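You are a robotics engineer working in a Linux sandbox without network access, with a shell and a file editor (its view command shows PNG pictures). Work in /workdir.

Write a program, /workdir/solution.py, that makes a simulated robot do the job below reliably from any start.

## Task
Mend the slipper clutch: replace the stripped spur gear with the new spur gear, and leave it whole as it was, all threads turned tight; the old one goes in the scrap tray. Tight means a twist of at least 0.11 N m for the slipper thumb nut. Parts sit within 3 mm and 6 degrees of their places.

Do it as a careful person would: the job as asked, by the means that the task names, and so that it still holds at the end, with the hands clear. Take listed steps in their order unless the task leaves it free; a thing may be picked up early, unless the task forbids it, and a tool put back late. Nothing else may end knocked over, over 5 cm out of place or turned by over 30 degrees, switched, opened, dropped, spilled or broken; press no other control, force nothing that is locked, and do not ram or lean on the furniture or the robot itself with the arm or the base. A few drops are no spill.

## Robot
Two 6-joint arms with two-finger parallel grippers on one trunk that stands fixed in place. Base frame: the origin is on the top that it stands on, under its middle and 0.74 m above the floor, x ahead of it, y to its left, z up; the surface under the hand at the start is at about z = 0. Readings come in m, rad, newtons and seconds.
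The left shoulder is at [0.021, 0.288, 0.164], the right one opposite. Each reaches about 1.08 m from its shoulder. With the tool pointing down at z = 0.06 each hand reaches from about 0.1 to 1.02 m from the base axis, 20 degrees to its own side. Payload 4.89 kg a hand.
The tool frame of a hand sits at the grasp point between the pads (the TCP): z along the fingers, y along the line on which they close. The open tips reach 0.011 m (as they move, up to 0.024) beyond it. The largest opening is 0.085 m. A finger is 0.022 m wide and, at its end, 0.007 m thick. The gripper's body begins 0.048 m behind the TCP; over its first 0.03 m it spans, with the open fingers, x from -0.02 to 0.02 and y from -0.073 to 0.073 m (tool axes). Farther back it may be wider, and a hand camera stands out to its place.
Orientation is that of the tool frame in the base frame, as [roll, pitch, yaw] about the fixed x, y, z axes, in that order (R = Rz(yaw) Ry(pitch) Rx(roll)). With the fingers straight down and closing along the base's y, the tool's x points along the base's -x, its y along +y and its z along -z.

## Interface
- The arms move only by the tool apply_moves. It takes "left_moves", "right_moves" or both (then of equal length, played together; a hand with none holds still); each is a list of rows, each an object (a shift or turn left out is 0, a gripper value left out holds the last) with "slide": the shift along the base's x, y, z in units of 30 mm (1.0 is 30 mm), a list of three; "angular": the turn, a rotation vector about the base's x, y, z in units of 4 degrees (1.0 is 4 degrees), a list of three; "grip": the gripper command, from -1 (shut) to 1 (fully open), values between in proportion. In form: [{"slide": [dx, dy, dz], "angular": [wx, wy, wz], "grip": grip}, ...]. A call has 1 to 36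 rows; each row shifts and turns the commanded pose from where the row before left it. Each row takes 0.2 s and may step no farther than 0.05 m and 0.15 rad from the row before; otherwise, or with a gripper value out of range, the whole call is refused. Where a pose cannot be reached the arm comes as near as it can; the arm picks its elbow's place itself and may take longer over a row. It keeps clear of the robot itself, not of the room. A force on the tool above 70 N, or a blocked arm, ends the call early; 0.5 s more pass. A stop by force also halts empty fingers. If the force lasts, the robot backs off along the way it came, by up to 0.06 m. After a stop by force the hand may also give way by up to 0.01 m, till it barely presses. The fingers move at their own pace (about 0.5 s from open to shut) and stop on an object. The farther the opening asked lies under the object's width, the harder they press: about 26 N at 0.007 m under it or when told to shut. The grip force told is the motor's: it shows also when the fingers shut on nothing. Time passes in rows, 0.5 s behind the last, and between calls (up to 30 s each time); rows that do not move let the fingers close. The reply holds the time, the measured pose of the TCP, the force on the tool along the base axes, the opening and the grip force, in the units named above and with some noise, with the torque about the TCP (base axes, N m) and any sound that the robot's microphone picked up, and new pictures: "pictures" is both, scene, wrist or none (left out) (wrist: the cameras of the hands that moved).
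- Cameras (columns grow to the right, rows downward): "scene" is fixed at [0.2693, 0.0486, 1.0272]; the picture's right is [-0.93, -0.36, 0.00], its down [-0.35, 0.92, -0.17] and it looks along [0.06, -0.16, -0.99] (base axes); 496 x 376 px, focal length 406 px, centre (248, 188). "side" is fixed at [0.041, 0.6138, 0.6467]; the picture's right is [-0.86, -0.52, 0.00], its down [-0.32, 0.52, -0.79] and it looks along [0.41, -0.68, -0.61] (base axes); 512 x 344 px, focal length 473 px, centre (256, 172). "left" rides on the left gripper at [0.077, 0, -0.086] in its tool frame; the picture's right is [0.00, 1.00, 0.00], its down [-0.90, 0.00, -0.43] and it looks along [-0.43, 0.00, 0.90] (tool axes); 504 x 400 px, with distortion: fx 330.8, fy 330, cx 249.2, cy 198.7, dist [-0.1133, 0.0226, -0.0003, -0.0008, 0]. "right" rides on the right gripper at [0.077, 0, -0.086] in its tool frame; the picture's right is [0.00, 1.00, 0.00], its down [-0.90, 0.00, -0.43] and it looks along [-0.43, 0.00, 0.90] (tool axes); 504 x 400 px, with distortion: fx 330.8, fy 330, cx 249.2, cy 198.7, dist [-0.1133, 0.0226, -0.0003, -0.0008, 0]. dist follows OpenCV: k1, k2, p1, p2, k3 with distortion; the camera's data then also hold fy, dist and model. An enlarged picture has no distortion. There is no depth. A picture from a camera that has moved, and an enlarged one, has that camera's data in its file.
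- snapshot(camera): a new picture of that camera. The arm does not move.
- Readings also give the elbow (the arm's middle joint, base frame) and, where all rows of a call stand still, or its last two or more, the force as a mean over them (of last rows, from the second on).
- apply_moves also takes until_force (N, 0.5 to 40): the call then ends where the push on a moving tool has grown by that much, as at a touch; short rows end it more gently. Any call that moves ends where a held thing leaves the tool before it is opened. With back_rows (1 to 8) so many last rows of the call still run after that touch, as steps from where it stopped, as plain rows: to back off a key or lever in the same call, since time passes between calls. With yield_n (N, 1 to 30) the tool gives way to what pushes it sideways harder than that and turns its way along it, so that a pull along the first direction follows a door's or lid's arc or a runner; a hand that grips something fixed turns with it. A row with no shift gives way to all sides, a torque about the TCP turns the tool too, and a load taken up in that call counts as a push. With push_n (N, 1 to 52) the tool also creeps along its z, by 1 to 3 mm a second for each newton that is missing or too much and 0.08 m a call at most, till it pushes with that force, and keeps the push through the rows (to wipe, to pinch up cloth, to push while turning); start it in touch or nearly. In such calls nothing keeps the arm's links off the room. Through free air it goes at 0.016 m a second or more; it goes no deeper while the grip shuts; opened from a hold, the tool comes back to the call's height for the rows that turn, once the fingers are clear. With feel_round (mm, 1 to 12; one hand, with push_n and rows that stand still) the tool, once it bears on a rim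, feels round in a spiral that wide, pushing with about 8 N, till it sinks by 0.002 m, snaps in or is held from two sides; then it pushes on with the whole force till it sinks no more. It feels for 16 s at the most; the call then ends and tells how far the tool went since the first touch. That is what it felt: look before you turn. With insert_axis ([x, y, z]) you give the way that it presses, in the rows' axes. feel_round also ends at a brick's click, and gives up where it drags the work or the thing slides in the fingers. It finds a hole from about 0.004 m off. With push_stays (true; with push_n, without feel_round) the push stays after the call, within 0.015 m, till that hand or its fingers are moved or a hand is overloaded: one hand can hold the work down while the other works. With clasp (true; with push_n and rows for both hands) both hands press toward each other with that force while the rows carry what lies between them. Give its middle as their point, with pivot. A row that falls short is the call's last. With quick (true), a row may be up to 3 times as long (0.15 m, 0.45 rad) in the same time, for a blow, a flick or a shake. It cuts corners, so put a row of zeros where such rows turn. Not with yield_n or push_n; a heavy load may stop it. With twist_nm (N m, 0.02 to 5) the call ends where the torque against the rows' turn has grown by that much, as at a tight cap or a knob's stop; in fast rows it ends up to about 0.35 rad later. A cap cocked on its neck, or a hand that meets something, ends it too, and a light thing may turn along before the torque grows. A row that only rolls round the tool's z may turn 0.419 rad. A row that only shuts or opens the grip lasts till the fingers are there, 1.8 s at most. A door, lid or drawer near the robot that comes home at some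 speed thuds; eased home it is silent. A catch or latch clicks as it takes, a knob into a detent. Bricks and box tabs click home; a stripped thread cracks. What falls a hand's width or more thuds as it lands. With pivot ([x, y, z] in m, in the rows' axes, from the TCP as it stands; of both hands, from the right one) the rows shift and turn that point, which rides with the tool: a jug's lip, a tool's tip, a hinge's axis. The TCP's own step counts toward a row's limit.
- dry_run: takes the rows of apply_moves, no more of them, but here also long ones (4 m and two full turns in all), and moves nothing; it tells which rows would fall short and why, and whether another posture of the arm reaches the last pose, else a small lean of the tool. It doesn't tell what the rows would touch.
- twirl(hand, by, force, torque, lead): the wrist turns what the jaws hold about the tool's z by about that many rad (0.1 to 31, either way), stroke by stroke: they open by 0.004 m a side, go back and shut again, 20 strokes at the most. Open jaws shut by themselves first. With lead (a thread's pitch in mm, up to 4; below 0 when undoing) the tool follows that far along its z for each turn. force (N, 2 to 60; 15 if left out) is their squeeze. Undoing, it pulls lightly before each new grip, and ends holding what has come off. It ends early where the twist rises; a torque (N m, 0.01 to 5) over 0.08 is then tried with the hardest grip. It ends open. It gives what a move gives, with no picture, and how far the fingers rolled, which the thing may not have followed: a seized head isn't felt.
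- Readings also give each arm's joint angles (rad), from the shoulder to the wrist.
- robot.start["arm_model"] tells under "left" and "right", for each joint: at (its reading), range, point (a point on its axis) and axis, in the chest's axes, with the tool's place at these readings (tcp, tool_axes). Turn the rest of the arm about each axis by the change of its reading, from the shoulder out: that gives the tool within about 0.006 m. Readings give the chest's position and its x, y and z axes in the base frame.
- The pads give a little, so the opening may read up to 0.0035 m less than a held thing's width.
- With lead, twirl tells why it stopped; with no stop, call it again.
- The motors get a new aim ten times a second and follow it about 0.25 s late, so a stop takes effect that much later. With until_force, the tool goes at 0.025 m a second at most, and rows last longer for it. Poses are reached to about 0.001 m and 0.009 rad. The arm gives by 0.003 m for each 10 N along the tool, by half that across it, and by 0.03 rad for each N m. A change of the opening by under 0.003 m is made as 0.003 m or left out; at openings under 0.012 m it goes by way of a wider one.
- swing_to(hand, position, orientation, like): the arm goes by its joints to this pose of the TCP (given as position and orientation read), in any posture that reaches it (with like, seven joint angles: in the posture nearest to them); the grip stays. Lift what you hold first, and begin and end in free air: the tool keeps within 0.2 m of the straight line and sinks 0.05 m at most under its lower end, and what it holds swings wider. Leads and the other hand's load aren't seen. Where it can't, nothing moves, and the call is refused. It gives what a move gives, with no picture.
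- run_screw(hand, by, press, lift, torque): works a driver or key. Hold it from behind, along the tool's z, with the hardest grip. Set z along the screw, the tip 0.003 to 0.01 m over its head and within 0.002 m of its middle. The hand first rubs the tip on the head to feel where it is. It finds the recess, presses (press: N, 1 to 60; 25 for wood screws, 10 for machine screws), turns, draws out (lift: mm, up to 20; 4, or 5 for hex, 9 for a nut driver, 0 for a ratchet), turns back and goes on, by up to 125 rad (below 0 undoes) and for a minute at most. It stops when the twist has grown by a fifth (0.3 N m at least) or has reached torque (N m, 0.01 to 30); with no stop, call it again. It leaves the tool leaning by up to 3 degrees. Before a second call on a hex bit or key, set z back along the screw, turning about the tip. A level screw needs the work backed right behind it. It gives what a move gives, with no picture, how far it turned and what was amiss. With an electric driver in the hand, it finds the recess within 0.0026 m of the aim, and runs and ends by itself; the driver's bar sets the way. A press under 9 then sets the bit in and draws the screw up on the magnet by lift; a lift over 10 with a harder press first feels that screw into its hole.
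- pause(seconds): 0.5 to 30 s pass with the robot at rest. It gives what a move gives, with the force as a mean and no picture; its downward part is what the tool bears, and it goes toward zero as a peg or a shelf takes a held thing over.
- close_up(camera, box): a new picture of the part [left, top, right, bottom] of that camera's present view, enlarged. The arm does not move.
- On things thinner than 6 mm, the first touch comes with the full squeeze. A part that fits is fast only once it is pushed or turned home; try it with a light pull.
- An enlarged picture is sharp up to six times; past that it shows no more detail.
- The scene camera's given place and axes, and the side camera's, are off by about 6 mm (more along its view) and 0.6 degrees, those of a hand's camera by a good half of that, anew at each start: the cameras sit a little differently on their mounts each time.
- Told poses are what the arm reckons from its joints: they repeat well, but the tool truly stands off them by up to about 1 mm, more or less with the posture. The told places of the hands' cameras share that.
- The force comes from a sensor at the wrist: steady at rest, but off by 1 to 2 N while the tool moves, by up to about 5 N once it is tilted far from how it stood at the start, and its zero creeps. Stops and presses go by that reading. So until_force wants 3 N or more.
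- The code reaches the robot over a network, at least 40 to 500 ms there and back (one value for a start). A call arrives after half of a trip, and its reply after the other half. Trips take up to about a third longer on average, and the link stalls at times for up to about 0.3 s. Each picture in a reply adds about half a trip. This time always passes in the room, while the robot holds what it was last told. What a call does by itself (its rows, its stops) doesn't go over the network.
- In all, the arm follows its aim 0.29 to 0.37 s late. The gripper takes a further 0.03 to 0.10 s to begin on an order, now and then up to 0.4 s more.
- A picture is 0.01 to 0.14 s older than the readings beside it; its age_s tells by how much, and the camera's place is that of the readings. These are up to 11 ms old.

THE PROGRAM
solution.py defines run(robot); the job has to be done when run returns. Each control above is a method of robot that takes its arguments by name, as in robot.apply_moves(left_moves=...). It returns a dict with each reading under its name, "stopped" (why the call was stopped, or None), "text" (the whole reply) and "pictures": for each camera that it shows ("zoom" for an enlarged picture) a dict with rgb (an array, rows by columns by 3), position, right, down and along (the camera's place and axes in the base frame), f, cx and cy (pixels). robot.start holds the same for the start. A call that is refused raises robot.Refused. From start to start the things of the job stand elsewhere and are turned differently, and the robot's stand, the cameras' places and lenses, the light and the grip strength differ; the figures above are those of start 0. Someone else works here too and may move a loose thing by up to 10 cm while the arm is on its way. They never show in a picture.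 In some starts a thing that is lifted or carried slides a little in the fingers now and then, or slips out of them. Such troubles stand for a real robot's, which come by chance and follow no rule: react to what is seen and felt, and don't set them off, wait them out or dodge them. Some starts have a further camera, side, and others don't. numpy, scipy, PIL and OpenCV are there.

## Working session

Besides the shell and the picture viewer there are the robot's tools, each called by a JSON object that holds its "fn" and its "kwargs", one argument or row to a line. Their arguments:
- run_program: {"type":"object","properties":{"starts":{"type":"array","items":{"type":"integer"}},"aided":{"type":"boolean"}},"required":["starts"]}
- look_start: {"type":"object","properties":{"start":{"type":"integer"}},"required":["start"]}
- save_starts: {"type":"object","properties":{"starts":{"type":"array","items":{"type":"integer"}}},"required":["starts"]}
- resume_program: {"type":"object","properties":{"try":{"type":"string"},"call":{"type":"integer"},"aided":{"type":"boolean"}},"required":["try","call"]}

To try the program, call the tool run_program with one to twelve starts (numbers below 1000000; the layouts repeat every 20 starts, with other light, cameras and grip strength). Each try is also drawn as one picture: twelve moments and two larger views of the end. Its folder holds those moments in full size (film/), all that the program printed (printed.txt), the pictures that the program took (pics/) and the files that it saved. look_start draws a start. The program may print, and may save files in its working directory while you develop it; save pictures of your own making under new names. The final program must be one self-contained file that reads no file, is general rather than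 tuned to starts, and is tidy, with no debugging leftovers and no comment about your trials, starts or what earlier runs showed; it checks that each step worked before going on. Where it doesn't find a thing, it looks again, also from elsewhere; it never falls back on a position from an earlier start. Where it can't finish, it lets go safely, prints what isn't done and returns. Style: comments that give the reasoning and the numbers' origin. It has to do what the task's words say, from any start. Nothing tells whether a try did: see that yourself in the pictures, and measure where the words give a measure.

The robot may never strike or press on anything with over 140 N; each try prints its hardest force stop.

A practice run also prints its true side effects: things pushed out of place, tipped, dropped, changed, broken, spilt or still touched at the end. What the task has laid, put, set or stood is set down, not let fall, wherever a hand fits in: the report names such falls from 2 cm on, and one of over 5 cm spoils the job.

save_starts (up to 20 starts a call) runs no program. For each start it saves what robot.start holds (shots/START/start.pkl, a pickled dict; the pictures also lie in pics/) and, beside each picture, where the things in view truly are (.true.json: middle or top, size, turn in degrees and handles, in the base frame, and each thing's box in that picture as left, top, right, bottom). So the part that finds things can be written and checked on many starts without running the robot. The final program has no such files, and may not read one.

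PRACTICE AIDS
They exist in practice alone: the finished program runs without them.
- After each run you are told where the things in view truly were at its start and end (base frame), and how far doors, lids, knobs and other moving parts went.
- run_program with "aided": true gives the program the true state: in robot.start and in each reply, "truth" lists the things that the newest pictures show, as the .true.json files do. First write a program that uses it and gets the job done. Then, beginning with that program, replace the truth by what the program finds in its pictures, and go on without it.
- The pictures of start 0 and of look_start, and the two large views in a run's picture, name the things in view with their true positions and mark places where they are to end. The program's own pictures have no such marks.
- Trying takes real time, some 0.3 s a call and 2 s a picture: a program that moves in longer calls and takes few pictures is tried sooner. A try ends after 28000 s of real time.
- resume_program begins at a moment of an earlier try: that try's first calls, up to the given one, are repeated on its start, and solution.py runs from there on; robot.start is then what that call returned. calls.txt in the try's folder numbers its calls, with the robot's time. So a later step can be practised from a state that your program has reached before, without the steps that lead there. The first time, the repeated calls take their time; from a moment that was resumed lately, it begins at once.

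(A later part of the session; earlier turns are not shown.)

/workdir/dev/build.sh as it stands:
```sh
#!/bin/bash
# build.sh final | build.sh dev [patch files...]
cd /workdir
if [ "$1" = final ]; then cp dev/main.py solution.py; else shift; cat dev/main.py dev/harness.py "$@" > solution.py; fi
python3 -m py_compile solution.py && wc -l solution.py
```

{"fn": "run_program", "kwargs": {
  "starts": [160,131,46,112,103,104,106,121,127,134,138,135],
  "aided": true
}}

```text
start 160: the program ran to its end; ended at 990 s after 435 calls; force stops 0; side effects: none; picture: runs/027_start160/film.png
truly, at the start (base frame, m): new spur gear middle [0.262, 0.117, 0.02], turned -90.0 degrees; slipper plate middle [0.262, -0.018, 0.093], turned -90.0 degrees; slipper spring middle [0.262, -0.018, 0.105], turned -90.0 degrees; slipper thumb nut middle [0.262, -0.018, 0.119], turned -90.0 degrees; stripped spur gear middle [0.262, -0.018, 0.085], turned -90.0 degrees; scrap tray top [0.262, -0.178, 0.013], turned -90.0 degrees; leaflet middle [0.517, 0.057, 0.133], turned -88.0 degrees
truly, at the end (base frame, m): new spur gear middle [0.262, -0.018, 0.085], turned -90.0 degrees; slipper plate middle [0.262, -0.018, 0.093], turned -91.0 degrees; slipper spring middle [0.262, -0.018, 0.105], turned -52.0 degrees; slipper thumb nut middle [0.262, -0.018, 0.119], turned 61.0 degrees; stripped spur gear middle [0.262, -0.177, 0.016], turned 0.0 degrees; scrap tray top [0.262, -0.177, 0.013], turned -90.0 degrees; clamped gearbox middle [0.254, -0.022, 0.065], turned -90.0 degrees; leaflet middle [0.517, 0.057, 0.133], turned -88.0 degrees; repair board middle [0.262, -0.018, 0.012], turned -90.0 degrees; scrap tray middle [0.262, -0.177, 0.018], turned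 -90.0 degrees
fitting the plate: the plate is not where it should be
MOVED spring to [ 85. 158.] clear 71 rise 0 floor 9 call 262
fitting the spring: the spring is not where it should be
MOVED thumb nut to [-56.  78.] clear 10 rise 0 floor 9 call 330
screwing on the thumb nut: the thumb nut is not where it should be
The clutch is mended.
END t=990 calls=435 cpu=28

start 131: the program ran to its end; ended at 1085 s after 437 calls; force stops 0; side effects: none; picture: runs/027_start131/film.png
truly, at the start (base frame, m): new spur gear middle [0.312, 0.217, 0.02], turned -90.0 degrees; slipper plate middle [0.312, 0.082, 0.093], turned -90.0 degrees; slipper thumb nut middle [0.312, 0.082, 0.119], turned -90.0 degrees; stripped spur gear middle [0.312, 0.082, 0.085], turned -90.0 degrees; scrap tray top [0.312, -0.078, 0.013], turned -90.0 degrees; leaflet middle [0.581, 0.149, 0.133], turned -78.0 degrees; scrap tray middle [0.312, -0.078, 0.018], turned -90.0 degrees; clamped gearbox middle [0.304, 0.078, 0.065], turned -90.0 degrees
truly, at the end (base frame, m): new spur gear middle [0.312, 0.084, 0.085], turned -90.0 degrees; slipper plate middle [0.312, 0.084, 0.093], turned -90.0 degrees; slipper thumb nut middle [0.312, 0.083, 0.119], turned -5.0 degrees; stripped spur gear middle [0.313, -0.078, 0.016], turned 1.0 degrees; scrap tray top [0.312, -0.078, 0.013], turned -90.0 degrees; clamped gearbox middle [0.304, 0.079, 0.065], turned -90.0 degrees; leaflet middle [0.581, 0.149, 0.133], turned -78.0 degrees; repair board middle [0.313, 0.083, 0.012], turned -90.0 degrees; scrap tray middle [0.312, -0.078, 0.018], turned -90.0 degrees
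MOVED plate to [-28. 157.] clear 11 rise 0 floor 9 call 203
fitting the plate: the plate is not where it should be
MOVED spring to [-27.  76.] clear 7 rise 0 floor 9 call 271
fitting the spring: the spring is not where it should be
MOVED thumb nut to [-16. 155.] clear 5 rise 0 floor 9 call 335
screwing on the thumb nut: the thumb nut is not where it should be
The clutch is mended.
END t=1084 calls=437 cpu=69

start 46: the program ran to its end; ended at 1034 s after 433 calls; force stops 0; side effects: none; picture: runs/027_start46/film.png
truly, at the start (base frame, m): new spur gear middle [0.162, 0.167, 0.02], turned -90.0 degrees; slipper plate middle [0.162, 0.032, 0.093], turned -90.0 degrees; slipper spring middle [0.162, 0.032, 0.105], turned -90.0 degrees; slipper thumb nut middle [0.162, 0.032, 0.119], turned -90.0 degrees; stripped spur gear middle [0.162, 0.032, 0.085], turned -90.0 degrees; scrap tray top [0.162, -0.128, 0.013], turned -90.0 degrees; leaflet middle [0.425, 0.037, 0.133], turned -84.0 degrees
truly, at the end (base frame, m): new spur gear middle [0.162, 0.033, 0.085], turned -90.0 degrees; slipper plate middle [0.162, 0.033, 0.093], turned -90.0 degrees; slipper spring middle [0.162, 0.033, 0.105], turned 90.0 degrees; slipper thumb nut middle [0.162, 0.033, 0.119], turned 47.0 degrees; stripped spur gear middle [0.162, -0.127, 0.016], turned 0.0 degrees; scrap tray top [0.162, -0.128, 0.013], turned -90.0 degrees; clamped gearbox middle [0.154, 0.029, 0.065], turned -90.0 degrees; leaflet middle [0.425, 0.037, 0.133], turned -84.0 degrees; repair board middle [0.162, 0.032, 0.012], turned -90.0 degrees; scrap tray middle [0.162, -0.128, 0.018], turned -90.0 degrees
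MOVED plate to [ 26. -92.] clear 6 rise 0 floor 9 call 205
fitting the plate: the plate is not where it should be
MOVED spring to [ 58. -40.] clear 9 rise 0 floor 9 call 278
fitting the spring: the spring is not where it should be
MOVED thumb nut to [ -5. 160.] clear 5 rise 0 floor 9 call 341
screwing on the thumb nut: the thumb nut is not where it should be
The clutch is mended.
END t=1034 calls=433 cpu=61

start 112: the program ran to its end; ended at 1064 s after 432 calls; force stops 0; side effects: none; picture: runs/027_start112/film.png
truly, at the start (base frame, m): new spur gear middle [0.212, 0.217, 0.02], turned -90.0 degrees; slipper plate middle [0.212, 0.082, 0.093], turned -90.0 degrees; slipper spring middle [0.212, 0.082, 0.105], turned -90.0 degrees; slipper thumb nut middle [0.212, 0.082, 0.119], turned -90.0 degrees; stripped spur gear middle [0.212, 0.082, 0.085], turned -90.0 degrees; scrap tray top [0.212, -0.078, 0.013], turned -90.0 degrees; leaflet middle [0.461, 0.152, 0.133], turned -96.0 degrees; clamped gearbox middle [0.204, 0.078, 0.065], turned -90.0 degrees; scrap tray middle [0.212, -0.078, 0.018], turned -90.0 degrees; repair board middle [0.212, 0.082, 0.012], turned -90.0 degrees
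truly, at the end (base frame, m): new spur gear middle [0.213, 0.082, 0.085], turned -90.0 degrees; slipper plate middle [0.213, 0.082, 0.093], turned -135.0 degrees; slipper spring middle [0.214, 0.082, 0.105], turned -89.0 degrees; slipper thumb nut middle [0.213, 0.083, 0.119], turned 57.0 degrees; stripped spur gear middle [0.21, -0.078, 0.016], turned 0.0 degrees; scrap tray top [0.212, -0.078, 0.013], turned -90.0 degrees; clamped gearbox middle [0.205, 0.079, 0.065], turned -90.0 degrees; leaflet middle [0.461, 0.152, 0.133], turned -96.0 degrees; repair board middle [0.212, 0.082, 0.012], turned -90.0 degrees; scrap tray middle [0.212, -0.078, 0.018], turned -90.0 degrees
fitting the plate: the plate is not where it should be
MOVED spring to [52. -5.] clear 3 rise 32 floor 9 call 264
fitting the spring: the spring is not where it should be
MOVED thumb nut to [-24.  84.] clear 10 rise 0 floor 9 call 330
screwing on the thumb nut: the thumb nut is not where it should be
The clutch is mended.
END t=1064 calls=432 cpu=28

start 103: the program ran to its end; ended at 1055 s after 450 calls; force stops 0; side effects: none; picture: runs/027_start103/film.png
truly, at the start (base frame, m): new spur gear middle [0.212, 0.067, 0.02], turned -90.0 degrees; slipper plate middle [0.212, -0.068, 0.093], turned -90.0 degrees; slipper thumb nut middle [0.212, -0.068, 0.119], turned -90.0 degrees; stripped spur gear middle [0.212, -0.068, 0.085], turned -90.0 degrees; scrap tray top [0.212, -0.228, 0.013], turned -90.0 degrees; leaflet middle [0.469, -0.166, 0.133], turned -97.0 degrees; scrap tray middle [0.212, -0.228, 0.018], turned -90.0 degrees
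truly, at the end (base frame, m): new spur gear middle [0.213, -0.068, 0.085], turned -90.0 degrees; slipper plate middle [0.213, -0.068, 0.093], turned -83.0 degrees; slipper thumb nut middle [0.213, -0.068, 0.119], turned -121.0 degrees; stripped spur gear middle [0.213, -0.228, 0.016], turned -180.0 degrees; scrap tray top [0.212, -0.228, 0.013], turned -90.0 degrees; clamped gearbox middle [0.205, -0.072, 0.065], turned -90.0 degrees; leaflet middle [0.469, -0.166, 0.133], turned -97.0 degrees; repair board middle [0.212, -0.068, 0.012], turned -90.0 degrees; scrap tray middle [0.212, -0.228, 0.018], turned -90.0 degrees
MOVED plate to [ 79. 152.] clear 15 rise 0 floor 9 call 213
fitting the plate: the plate is not where it should be
MOVED spring to [  30. -100.] clear 6 rise 17 floor 9 call 283
fitting the spring: the spring is not where it should be
MOVED thumb nut to [ 15. 108.] clear 10 rise 0 floor 9 call 354
screwing on the thumb nut: the thumb nut is not where it should be
The clutch is mended.
END t=1054 calls=450 cpu=33

start 104: the program ran to its end; ended at 1070 s after 464 calls; force stops 0; side effects: none; picture: runs/027_start104/film.png
truly, at the start (base frame, m): new spur gear middle [0.162, 0.117, 0.02], turned -90.0 degrees; slipper plate middle [0.162, -0.018, 0.093], turned -90.0 degrees; slipper thumb nut middle [0.162, -0.018, 0.119], turned -90.0 degrees; stripped spur gear middle [0.162, -0.018, 0.085], turned -90.0 degrees; scrap tray top [0.162, -0.178, 0.013], turned -90.0 degrees; leaflet middle [0.435, 0.084, 0.133], turned -103.0 degrees
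truly, at the end (base frame, m): new spur gear middle [0.162, -0.017, 0.085], turned -89.0 degrees; slipper plate middle [0.162, -0.018, 0.093], turned -82.0 degrees; slipper thumb nut middle [0.162, -0.017, 0.119], turned -123.0 degrees; stripped spur gear middle [0.161, -0.177, 0.016], turned -1.0 degrees; scrap tray top [0.162, -0.177, 0.013], turned -90.0 degrees; clamped gearbox middle [0.154, -0.021, 0.065], turned -90.0 degrees; repair board middle [0.162, -0.018, 0.012], turned -90.0 degrees; leaflet middle [0.435, 0.084, 0.133], turned -103.0 degrees; scrap tray middle [0.162, -0.177, 0.018], turned -90.0 degrees
MOVED plate to [ 35. 125.] clear 10 rise 0 floor 9 call 207
fitting the plate: the plate is not where it should be
MOVED spring to [53. 34.] clear 4 rise 32 floor 9 call 271
fitting the spring: the spring is not where it should be
MOVED thumb nut to [ 47. 172.] clear 39 rise 0 floor 9 call 365
screwing on the thumb nut: the thumb nut is not where it should be
The clutch is mended.
END t=1070 calls=464 cpu=29

start 106: the program ran to its end; ended at 1030 s after 454 calls; force stops 0; side effects: none; picture: runs/027_start106/film.png
truly, at the start (base frame, m): new spur gear middle [0.162, 0.167, 0.02], turned -90.0 degrees; slipper plate middle [0.162, 0.032, 0.093], turned -90.0 degrees; slipper thumb nut middle [0.162, 0.032, 0.119], turned -90.0 degrees; stripped spur gear middle [0.162, 0.032, 0.085], turned -90.0 degrees; scrap tray top [0.162, -0.128, 0.013], turned -90.0 degrees; leaflet middle [0.425, 0.037, 0.133], turned -84.0 degrees; scrap tray middle [0.162, -0.128, 0.018], turned -90.0 degrees; clamped gearbox middle [0.154, 0.028, 0.065], turned -90.0 degrees; repair board middle [0.162, 0.032, 0.012], turned -90.0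 degrees
truly, at the end (base frame, m): new spur gear middle [0.161, 0.033, 0.085], turned -90.0 degrees; slipper plate middle [0.161, 0.033, 0.093], turned -173.0 degrees; slipper thumb nut middle [0.162, 0.033, 0.119], turned 59.0 degrees; stripped spur gear middle [0.162, -0.128, 0.016], turned 9.0 degrees; scrap tray top [0.162, -0.128, 0.013], turned -90.0 degrees; clamped gearbox middle [0.154, 0.029, 0.065], turned -90.0 degrees; leaflet middle [0.425, 0.037, 0.133], turned -84.0 degrees; repair board middle [0.162, 0.032, 0.012], turned -90.0 degrees; scrap tray middle [0.162, -0.128, 0.018], turned -90.0 degrees
MOVED plate to [  69. -115.] clear 14 rise 0 floor 9 call 209
fitting the plate: the plate is not where it should be
MOVED spring to [71. -4.] clear 22 rise 6 floor 9 call 279
fitting the spring: the spring is not where it should be
MOVED thumb nut to [ 10. 105.] clear 10 rise 0 floor 9 call 346
screwing on the thumb nut: the thumb nut is not where it should be
The clutch is mended.
END t=1030 calls=454 cpu=28

start 121: the program ran to its end; ended at 993 s after 439 calls; force stops 0; side effects: none; picture: runs/027_start121/film.png
truly, at the start (base frame, m): new spur gear middle [0.212, 0.117, 0.02], turned -90.0 degrees; slipper plate middle [0.212, -0.018, 0.093], turned -90.0 degrees; slipper spring middle [0.212, -0.018, 0.105], turned -90.0 degrees; slipper thumb nut middle [0.212, -0.018, 0.119], turned -90.0 degrees; stripped spur gear middle [0.212, -0.018, 0.085], turned -90.0 degrees; scrap tray top [0.212, -0.178, 0.013], turned -90.0 degrees; leaflet middle [0.473, -0.027, 0.133], turned -96.0 degrees; scrap tray middle [0.212, -0.178, 0.018], turned -90.0 degrees
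truly, at the end (base frame, m): new spur gear middle [0.212, -0.017, 0.085], turned -90.0 degrees; slipper plate middle [0.213, -0.017, 0.093], turned -90.0 degrees; slipper spring middle [0.213, -0.018, 0.105], turned -70.0 degrees; slipper thumb nut middle [0.212, -0.017, 0.119], turned 50.0 degrees; stripped spur gear middle [0.212, -0.177, 0.016], turned 1.0 degrees; scrap tray top [0.212, -0.177, 0.013], turned -90.0 degrees; clamped gearbox middle [0.204, -0.021, 0.065], turned -90.0 degrees; leaflet middle [0.473, -0.027, 0.133], turned -96.0 degrees; repair board middle [0.212, -0.018, 0.012], turned -90.0 degrees; scrap tray middle [0.212, -0.177, 0.018], turned -90.0 degrees
MOVED plate to [ 16. 168.] clear 12 rise 0 floor 9 call 204
fitting the plate: the plate is not where it should be
MOVED spring to [32. 82.] clear 13 rise 0 floor 9 call 272
fitting the spring: the spring is not where it should be
MOVED thumb nut to [  2. 104.] clear 11 rise 0 floor 9 call 338
screwing on the thumb nut: the thumb nut is not where it should be
The clutch is mended.
END t=993 calls=439 cpu=28

start 127: the program ran to its end; ended at 1115 s after 464 calls; force stops 0; side effects: none; picture: runs/027_start127/film.png
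truly, at the start (base frame, m): new spur gear middle [0.262, 0.117, 0.02], turned -90.0 degrees; slipper plate middle [0.262, -0.018, 0.093], turned -90.0 degrees; slipper thumb nut middle [0.262, -0.018, 0.119], turned -90.0 degrees; stripped spur gear middle [0.262, -0.018, 0.085], turned -90.0 degrees; scrap tray top [0.262, -0.178, 0.013], turned -90.0 degrees; leaflet middle [0.547, 0.012, 0.133], turned -94.0 degrees
truly, at the end (base frame, m): new spur gear middle [0.261, -0.017, 0.085], turned -90.0 degrees; slipper plate middle [0.261, -0.017, 0.093], turned -75.0 degrees; slipper thumb nut middle [0.261, -0.017, 0.119], turned 105.0 degrees; stripped spur gear middle [0.259, -0.177, 0.016], turned -1.0 degrees; scrap tray top [0.262, -0.177, 0.013], turned -90.0 degrees; clamped gearbox middle [0.253, -0.021, 0.065], turned -90.0 degrees; repair board middle [0.262, -0.018, 0.012], turned -90.0 degrees; leaflet middle [0.547, 0.012, 0.133], turned -94.0 degrees; scrap tray middle [0.262, -0.177, 0.018], turned -90.0 degrees
MOVED plate to [ 37. 138.] clear 12 rise 0 floor 9 call 210
fitting the plate: the plate is not where it should be
MOVED spring to [70. 29.] clear 21 rise 15 floor 9 call 278
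fitting the spring: the spring is not where it should be
MOVED thumb nut to [-80.  30.] clear 10 rise 0 floor 9 call 350
screwing on the thumb nut: the thumb nut is not where it should be
screwing on the thumb nut: the thumb nut is not where it should be
The clutch is mended.
END t=1115 calls=464 cpu=62

start 134: the program ran to its end; ended at 919 s after 419 calls; force stops 0; side effects: none; picture: runs/027_start134/film.png
truly, at the start (base frame, m): new spur gear middle [0.262, 0.217, 0.02], turned -90.0 degrees; slipper plate middle [0.262, 0.082, 0.093], turned -90.0 degrees; slipper thumb nut middle [0.262, 0.082, 0.119], turned -90.0 degrees; stripped spur gear middle [0.262, 0.082, 0.085], turned -90.0 degrees; scrap tray top [0.262, -0.078, 0.013], turned -90.0 degrees; leaflet middle [0.494, 0.152, 0.133], turned -87.0 degrees; clamped gearbox middle [0.254, 0.078, 0.065], turned -90.0 degrees; scrap tray middle [0.262, -0.078, 0.018], turned -90.0 degrees; repair board middle [0.262, 0.082, 0.012], turned -90.0 degrees
truly, at the end (base frame, m): new spur gear middle [0.262, 0.082, 0.085], turned -90.0 degrees; slipper plate middle [0.262, 0.082, 0.093], turned -91.0 degrees; slipper thumb nut middle [0.262, 0.082, 0.119], turned 58.0 degrees; stripped spur gear middle [0.26, -0.078, 0.016], turned 0.0 degrees; scrap tray top [0.262, -0.078, 0.013], turned -90.0 degrees; clamped gearbox middle [0.254, 0.078, 0.065], turned -90.0 degrees; leaflet middle [0.494, 0.152, 0.133], turned -87.0 degrees; repair board middle [0.262, 0.082, 0.012], turned -90.0 degrees; scrap tray middle [0.262, -0.078, 0.018], turned -90.0 degrees
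MOVED plate to [ -7. 171.] clear 12 rise 0 floor 9 call 221
fitting the plate: the plate is not where it should be
fitting the spring: the hand was stopped on its way
MOVED thumb nut to [21. 78.] clear 3 rise 0 floor 9 call 328
screwing on the thumb nut: the thumb nut is not where it should be
The clutch is mended.
END t=919 calls=419 cpu=26

start 138: the program ran to its end; ended at 1104 s after 460 calls; force stops 0; side effects: none; picture: runs/027_start138/film.png
truly, at the start (base frame, m): new spur gear middle [0.312, 0.067, 0.02], turned -90.0 degrees; slipper plate middle [0.312, -0.068, 0.093], turned -90.0 degrees; slipper spring middle [0.312, -0.068, 0.105], turned -90.0 degrees; slipper thumb nut middle [0.312, -0.068, 0.119], turned -90.0 degrees; stripped spur gear middle [0.312, -0.068, 0.085], turned -90.0 degrees; scrap tray top [0.312, -0.228, 0.013], turned -90.0 degrees; leaflet middle [0.592, -0.091, 0.133], turned -97.0 degrees; clamped gearbox middle [0.304, -0.072, 0.065], turned -90.0 degrees; repair board middle [0.312, -0.068, 0.012], turned -90.0 degrees
truly, at the end (base frame, m): new spur gear middle [0.312, -0.068, 0.085], turned -91.0 degrees; slipper plate middle [0.312, -0.068, 0.093], turned -79.0 degrees; slipper spring middle [0.313, -0.069, 0.105], turned -45.0 degrees; slipper thumb nut middle [0.312, -0.068, 0.119], turned 39.0 degrees; stripped spur gear middle [0.31, -0.227, 0.016], turned 0.0 degrees; scrap tray top [0.312, -0.227, 0.013], turned -90.0 degrees; clamped gearbox middle [0.304, -0.072, 0.065], turned -90.0 degrees; repair board middle [0.312, -0.068, 0.012], turned -90.0 degrees; leaflet middle [0.592, -0.091, 0.133], turned -97.0 degrees; scrap tray middle [0.312, -0.227, 0.018], turned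 -90.0 degrees
fitting the plate: the plate slipped out of the fingers
fitting the plate: the plate slipped out of the fingers
MOVED spring to [97. 32.] clear 48 rise 0 floor 9 call 294
fitting the spring: the spring is not where it should be
MOVED thumb nut to [-85.  85.] clear 37 rise 0 floor 9 call 365
screwing on the thumb nut: the thumb nut is not where it should be
The clutch is mended.
END t=1104 calls=460 cpu=43

start 135: the program ran to its end; ended at 1121 s after 490 calls; force stops 0; side effects: none; picture: runs/027_start135/film.png
truly, at the start (base frame, m): new spur gear middle [0.212, 0.217, 0.02], turned -90.0 degrees; slipper plate middle [0.212, 0.082, 0.093], turned -90.0 degrees; slipper thumb nut middle [0.212, 0.082, 0.119], turned -90.0 degrees; stripped spur gear middle [0.212, 0.082, 0.085], turned -90.0 degrees; scrap tray top [0.212, -0.078, 0.013], turned -90.0 degrees; leaflet middle [0.464, 0.134, 0.133], turned -88.0 degrees; clamped gearbox middle [0.204, 0.078, 0.065], turned -90.0 degrees; scrap tray middle [0.212, -0.078, 0.018], turned -90.0 degrees; repair board middle [0.212, 0.082, 0.012], turned -90.0 degrees
truly, at the end (base frame, m): new spur gear middle [0.212, 0.083, 0.085], turned -83.0 degrees; slipper plate middle [0.211, 0.083, 0.093], turned -69.0 degrees; slipper thumb nut middle [0.212, 0.082, 0.119], turned 53.0 degrees; stripped spur gear middle [0.212, -0.078, 0.016], turned 0.0 degrees; scrap tray top [0.212, -0.078, 0.013], turned -90.0 degrees; clamped gearbox middle [0.204, 0.078, 0.065], turned -90.0 degrees; leaflet middle [0.464, 0.134, 0.133], turned -88.0 degrees; repair board middle [0.212, 0.082, 0.012], turned -90.0 degrees; scrap tray middle [0.212, -0.078, 0.018], turned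 -90.0 degrees
MOVED plate to [ 64. -66.] clear 6 rise 0 floor 9 call 206
fitting the plate: the plate is not where it should be
MOVED spring to [60. 62.] clear 11 rise 0 floor 9 call 270
fitting the spring: the spring is not where it should be
MOVED thumb nut to [46. 94.] clear 20 rise 0 floor 9 call 391
screwing on the thumb nut: the thumb nut is not where it should be
The clutch is mended.
END t=1121 calls=490 cpu=40
```

```bash
cd /workdir && grep -h twists runs/027_*/out.txt; grep -c SHORT runs/027_*/out.txt; echo; grep -v colour runs/027_start135/out.txt | sed -n '/MOVED spring/,/MOVED thumb/p' | cut -c1-210; echo ======; grep -v colour runs/027_start138/out.txt | grep -B8 -A14 'slipped' | cut -c1-210; echo =====;  grep -v colour runs/027_start134/out.txt | grep -B6 -A6 'was stopped' | cut -c1-210
```

```text
   twists [0.0, 0.16, 0.17, 0.22] 0.0075
   twists [0.0, 0.12, 0.04, 0.12, 0.22] 0.01
   twists [0.0, 0.14, 0.19, 0.18] 0.0275
   twists [0.0, 0.12, 0.03, 0.06, 0.2] 0.0
   twists [0.0, 0.27] -0.01
   twists [0.0, 0.17, 0.19] 0.0275
   twists [0.0, 0.16, 0.18, 0.15, 0.23] 0.01
   twists [0.0, 0.1, 0.16, 0.05, 0.22] 0.01
   twists [0.0, 0.12, 0.1, 0.09, 0.19, 0.24] 0.0275
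   twists [0.0, 0.16, 0.18] 0.0175
   twists [0.0, 0.17, 0.14, 0.22] -0.0125
   twists [0.0, 0.26] -0.015
runs/027_start103/out.txt:5
runs/027_start104/out.txt:4
runs/027_start106/out.txt:5
runs/027_start112/out.txt:0
runs/027_start121/out.txt:5
runs/027_start127/out.txt:4
runs/027_start131/out.txt:5
runs/027_start134/out.txt:7
runs/027_start135/out.txt:6
runs/027_start138/out.txt:4
runs/027_start160/out.txt:3
runs/027_start46/out.txt:5

MOVED spring to [60. 62.] clear 11 rise 0 floor 9 call 270
  plan_grasp #271 t=621 spring -> [76.2 31.1 34.3] tilt 180 yaw 157 sc 0.00 0.0280
  see #276 t=630 spring -> None
fitting the spring: the spring is not where it should be
  identify #281 t=635 spring -> [62.4 62.2  9.2] tilt 5 yaw -0 sc 0.65 | err [ 2.6  1.4 -6.8] tilt 0
  identify #282 t=635 spring -> [-18.   19.5  90.8] tilt 90 yaw -179 sc 0.46 | err [-77.8 -41.3  74.8] tilt 0
  identify #283 t=635 spring -> [-48.9  11.6  47.9] tilt 88 yaw 91 sc 0.51 | err [-108.7  -49.2   31.9] tilt 0
  identify #284 t=635 spring -> [ 13.4 -23.7 101.4] tilt 83 yaw -1 sc 0.51 | err [-46.4 -84.5  85.4] tilt 0
  identify #285 t=635 spring -> [ 16.3 -34.7  77.2] tilt 82 yaw -2 sc 0.57 | err [-43.5 -95.5  61.2] tilt 0
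  identify #286 t=635 spring -> [17.3 19.  90.9] tilt 82 yaw -2 sc 0.43 | err [-42.5 -41.8  74.9] tilt 0
  measure #297 t=656 spring -> [59.7 61.1 16. ] tilt 0 yaw 0 sc 0.62 | err [-0.1  0.3  0. ] tilt 0
  plan_grasp #298 t=656 spring -> [59.7 61.1 38.4] tilt 180 yaw 22 sc 0.00 0.0280
  see #303 t=670 spring -> [59.4 61.  16. ] tilt 0 yaw 0 sc 0.85 | err [-0.4  0.2  0. ] tilt 0
  see #305 t=674 spring -> [59.4 60.8 16. ] tilt 0 yaw 0 sc 0.73 | err [-0.4  0.   0. ] tilt 0
   SHORT #314 [288.5  81.6 175. ] [ 0. -0. 45.] off [ 2.2  0.2 -1.4] [-0.2  0.  -0. ] [ 0.6 -0.2  0.   2.2  2.   1.6  1.4]
  set_down #320 t=710 [76.3 -0.6 39.8] tilt 180 yaw -135 sc 0.00 -> [75.9 -0.2 15.7] tilt 0 yaw -157 sc 0.00
  see #321 t=710 spring -> [76.1 -0.9 16. ] tilt 0 yaw 0 sc 0.84 | err [1.3 0.3 0. ] tilt 0
  plan_grasp #322 t=710 spring -> [77.2 -2.1 38.8] tilt 175 yaw 135 sc 0.00 0.0280
  see #328 t=723 spring -> [76.  -1.4 16. ] tilt 0 yaw 0 sc 0.89 | err [ 1.1 -0.2  0. ] tilt 0
  see #330 t=726 spring -> [75.3 -1.1 16. ] tilt 0 yaw 0 sc 0.75 | err [0.5 0.1 0. ] tilt 0
   SHORT #334 [289.1  80.5 175. ] [  3.5   3.5 -45. ] off [ 0.6 -0.5 -1.7] [-0.2 -0.   0.3] [ 0.7 -0.1  0.   2.1  1.9  1.6 -0.1]
  set_down #342 t=754 [77.1 -2.3 39. ] tilt 175 yaw 135 sc 0.00 -> [76.8 -1.6 16. ] tilt 0 yaw 0 sc 0.00
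  see #343 t=754 spring -> [77.  -2.7 16. ] tilt 0 yaw 0 sc 0.91 | err [ 1.2 -0.5  0. ] tilt 0
  plan_grasp #344 t=754 spring -> [77.  -2.7 34.3] tilt 180 yaw -158 sc 0.00 0.0280
  see #350 t=766 spring -> [77.1 -2.2 16. ] tilt 0 yaw 0 sc 0.84 | err [1.3 0.  0. ] tilt 0
  see #352 t=770 spring -> [77.1 -2.  16. ] tilt 0 yaw 0 sc 0.85 | err [1.2 0.3 0. ] tilt 0
  see #360 t=788 plate -> [-0.2  0.2 93.5] tilt 0 yaw 0 sc 0.74 | err [ 1.  -0.6 -0.5] tilt 0
  see #362 t=790 spring -> [ -1.3  -0.4 134.5] tilt 0 yaw -113 sc 0.62 | err [ 0.7 -1.  -0.5] tilt 1
  see #371 t=805 spring -> [ -0.8   0.4 105. ] tilt 0 yaw 0 sc 0.72 | err [ 0.2 -0.2  0. ] tilt 0
  plan_grasp #372 t=805 thumb nut -> [ 70.6 108.7  35.3] tilt 180 yaw 90 sc 0.00 0.0380
  see #377 t=815 thumb nut -> [ 70.2 108.7  16. ] tilt 0 yaw 0 sc 0.77 | err [0.2 0.1 0. ] tilt 0
  see #379 t=818 thumb nut -> [ 70.4 109.   16. ] tilt 0 yaw 0 sc 0.90 | err [0.4 0.4 0. ] tilt 0
   SHORT #386 [281.7 191.8 175. ] [ -0.   0. -90.] off [ 0.3  1.1 -1.5] [ 0.  -0.1  0.1] [ 0.4 -0.4  0.   2.3  1.9  1.6 -1.2]
MOVED thumb nut to [46. 94.] clear 20 rise 0 floor 9 call 391
======
  see #180 t=455 hub -> [-0.1 -0.  79. ] tilt 0 yaw 0 sc 0.72
  see #182 t=457 new gear -> [ -0.   -1.2 132.1] tilt 1 yaw 17 sc 0.70 | err [-0.9 -0.1  0.1] tilt 1
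  see #188 t=473 new gear -> [ 0.3 -0.5 85. ] tilt 0 yaw -19 sc 0.62 | err [-0.5 -0.4  0. ] tilt 0
  plan_grasp #189 t=473 plate -> [ 66.5 185.6  33.5] tilt 180 yaw 90 sc 0.00 0.0460
  see #194 t=484 plate -> [ 66.3 185.5  13.5] tilt 0 yaw 0 sc 0.79 | err [-0.5 -0.4 -0.5] tilt 0
  see #196 t=488 plate -> [ 66.6 185.6  13.5] tilt 0 yaw 0 sc 0.79 | err [-0.3 -0.3 -0.5] tilt 0
   SHORT #203 [377.  117.4 175. ] [ -0.    0.  -90.2] off [-0.3  0.3 -1.8] [ 0.2 -0.  -0.3] [ 0.5 -0.1  0.   2.1  2.   1.6 -1.1]
   apply_moves #206 t=510  [0.335, 0.1904, 0.1408] [-0.3, 0.1, -0.2] [0.0, -0.07, 0.02] stopped in row 2 (left hand): the held thing left the tool; the comman ['heard: thud']
fitting the plate: the plate slipped out of the fingers
  identify #211 t=516 plate -> [ 23.5 258.6   5.9] tilt 1 yaw 0 sc 0.77 | err [-0.4 -0.3  0.9] tilt 0
  measure #222 t=532 plate -> [ 23.1 258.5   4.5] tilt 0 yaw 0 sc 0.66 | err [-0.8 -0.4 -0.5] tilt 0
  plan_grasp #223 t=532 plate -> [ 23.1 258.5  24.5] tilt 180 yaw 90 sc 0.00 0.0460
  see #228 t=545 plate -> [ 23.1 258.8   4.5] tilt 0 yaw 0 sc 0.83 | err [-0.7 -0.1 -0.5] tilt 0
  see #230 t=548 plate -> [ 23.1 258.8   4.5] tilt 0 yaw 0 sc 0.80 | err [-0.7 -0.1 -0.5] tilt 0
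   apply_moves #236 t=558  [0.3341, 0.1904, 0.0529] [0.2, 0.1, -0.5] [-0.01, 0.03, 0.0] stopped in row 10 (left hand): the held thing left the tool; the comma 
fitting the plate: the plate slipped out of the fingers
  identify #241 t=565 plate -> [ 22.5 257.9   6.5] tilt 1 yaw 0 sc 0.77 | err [-0.3 -0.   1.5] tilt 0
  measure #252 t=581 plate -> [ 21.9 258.1   4.5] tilt 0 yaw 0 sc 0.70 | err [-0.9  0.2 -0.5] tilt 0
  plan_grasp #253 t=581 plate -> [ 21.9 258.1  24.5] tilt 180 yaw 90 sc 0.00 0.0460
  see #258 t=594 plate -> [ 21.8 258.1   4.5] tilt 0 yaw 0 sc 0.84 | err [-1.   0.2 -0.5] tilt 0
  see #260 t=598 plate -> [ 22.  258.    4.5] tilt 0 yaw 0 sc 0.79 | err [-0.9  0.2 -0.5] tilt 0
   SHORT #263 [333.  190.2 175. ] [ -0.    0.  -90.3] off [-0.2 -0.5 -2.5] [0.  0.1 0.1] [ 0.3 -0.3  0.   2.3  2.   1.6 -1.3]
  see #266 t=615 new gear -> [ 0.2 -0.5 85. ] tilt 0 yaw -19 sc 0.64 | err [-0.6 -0.4  0. ] tilt 0
  see #268 t=617 plate -> [ -0.2  -0.3 131.6] tilt 0 yaw -0 sc 0.65 | err [-0.8  0.3 -0.4] tilt 0
  see #278 t=636 plate -> [ 0.   0.1 93.5] tilt 0 yaw 0 sc 0.72 | err [-0.6 -0.2 -0.5] tilt 0
  plan_grasp #279 t=636 spring -> [75.1 97.3 38.1] tilt 180 yaw 90 sc 0.00 0.0280
  see #284 t=646 spring -> [74.8 97.3 16. ] tilt 0 yaw 0 sc 0.86 | err [-0.8 -0.1  0. ] tilt 0
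  see #286 t=650 spring -> [75.  97.3 16. ] tilt 0 yaw 0 sc 0.80 | err [-0.6 -0.1  0. ] tilt 0
MOVED spring to [97. 32.] clear 48 rise 0 floor 9 call 294
  plan_grasp #295 t=677 spring -> [75.1 97.3 38.1] tilt 180 yaw 90 sc 0.00 0.0280
=====
   apply_moves #270 t=555  [0.2623, 0.081, 0.1136] [-0.1, 0.5, 1.9] [-0.04, -0.01, 0.0] stopped in row 3 (left hand): it sank and bears again, or is held from 
  see #274 t=559 plate -> [ 0.2  0.1 93.5] tilt 0 yaw 0 sc 0.75 | err [ 0.3 -0.2 -0.5] tilt 0
  plan_grasp #275 t=559 spring -> [74.6 32.7 34.3] tilt 180 yaw 158 sc 0.00 0.0280
  see #280 t=569 spring -> [74.8 32.7 16. ] tilt 0 yaw 0 sc 0.88 | err [-0.1  0.3  0. ] tilt 0
  see #282 t=572 spring -> [74.7 32.9 16. ] tilt 0 yaw 0 sc 0.81 | err [-0.2  0.5  0. ] tilt 0
   apply_moves #292 t=597  [0.2526, 0.1551, 0.0448] [0.0, 1.1, -0.1] [0.0, -0.04, 0.0] stopped in row 5 (left hand): the force on the tool changed by as much 
fitting the spring: the hand was stopped on its way
  see #297 t=605 plate -> [ 0.4 -0.1 93.5] tilt 0 yaw 0 sc 0.74 | err [ 0.5 -0.4 -0.5] tilt 0
  see #299 t=606 spring -> [  0.   -0.5 134.4] tilt 0 yaw -67 sc 0.70 | err [-0.5  0.1 -0.6] tilt 0
  see #308 t=620 spring -> [  0.    0.1 105. ] tilt 0 yaw 0 sc 0.77 | err [-0.5 -0.3  0. ] tilt 0
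  plan_grasp #309 t=620 thumb nut -> [ 69.2 110.3  35.3] tilt 180 yaw 90 sc 0.00 0.0380
  see #314 t=629 thumb nut -> [ 69.4 110.3  16. ] tilt 0 yaw 0 sc 0.74 | err [-0.1 -0.1  0. ] tilt 0
  see #316 t=632 thumb nut -> [ 69.1 110.1  16. ] tilt 0 yaw 0 sc 0.88 | err [-0.4 -0.3  0. ] tilt 0
```

```bash
cd /workdir && dev/build.sh dev dev/p_drop.py
```

```text
1432 solution.py
```

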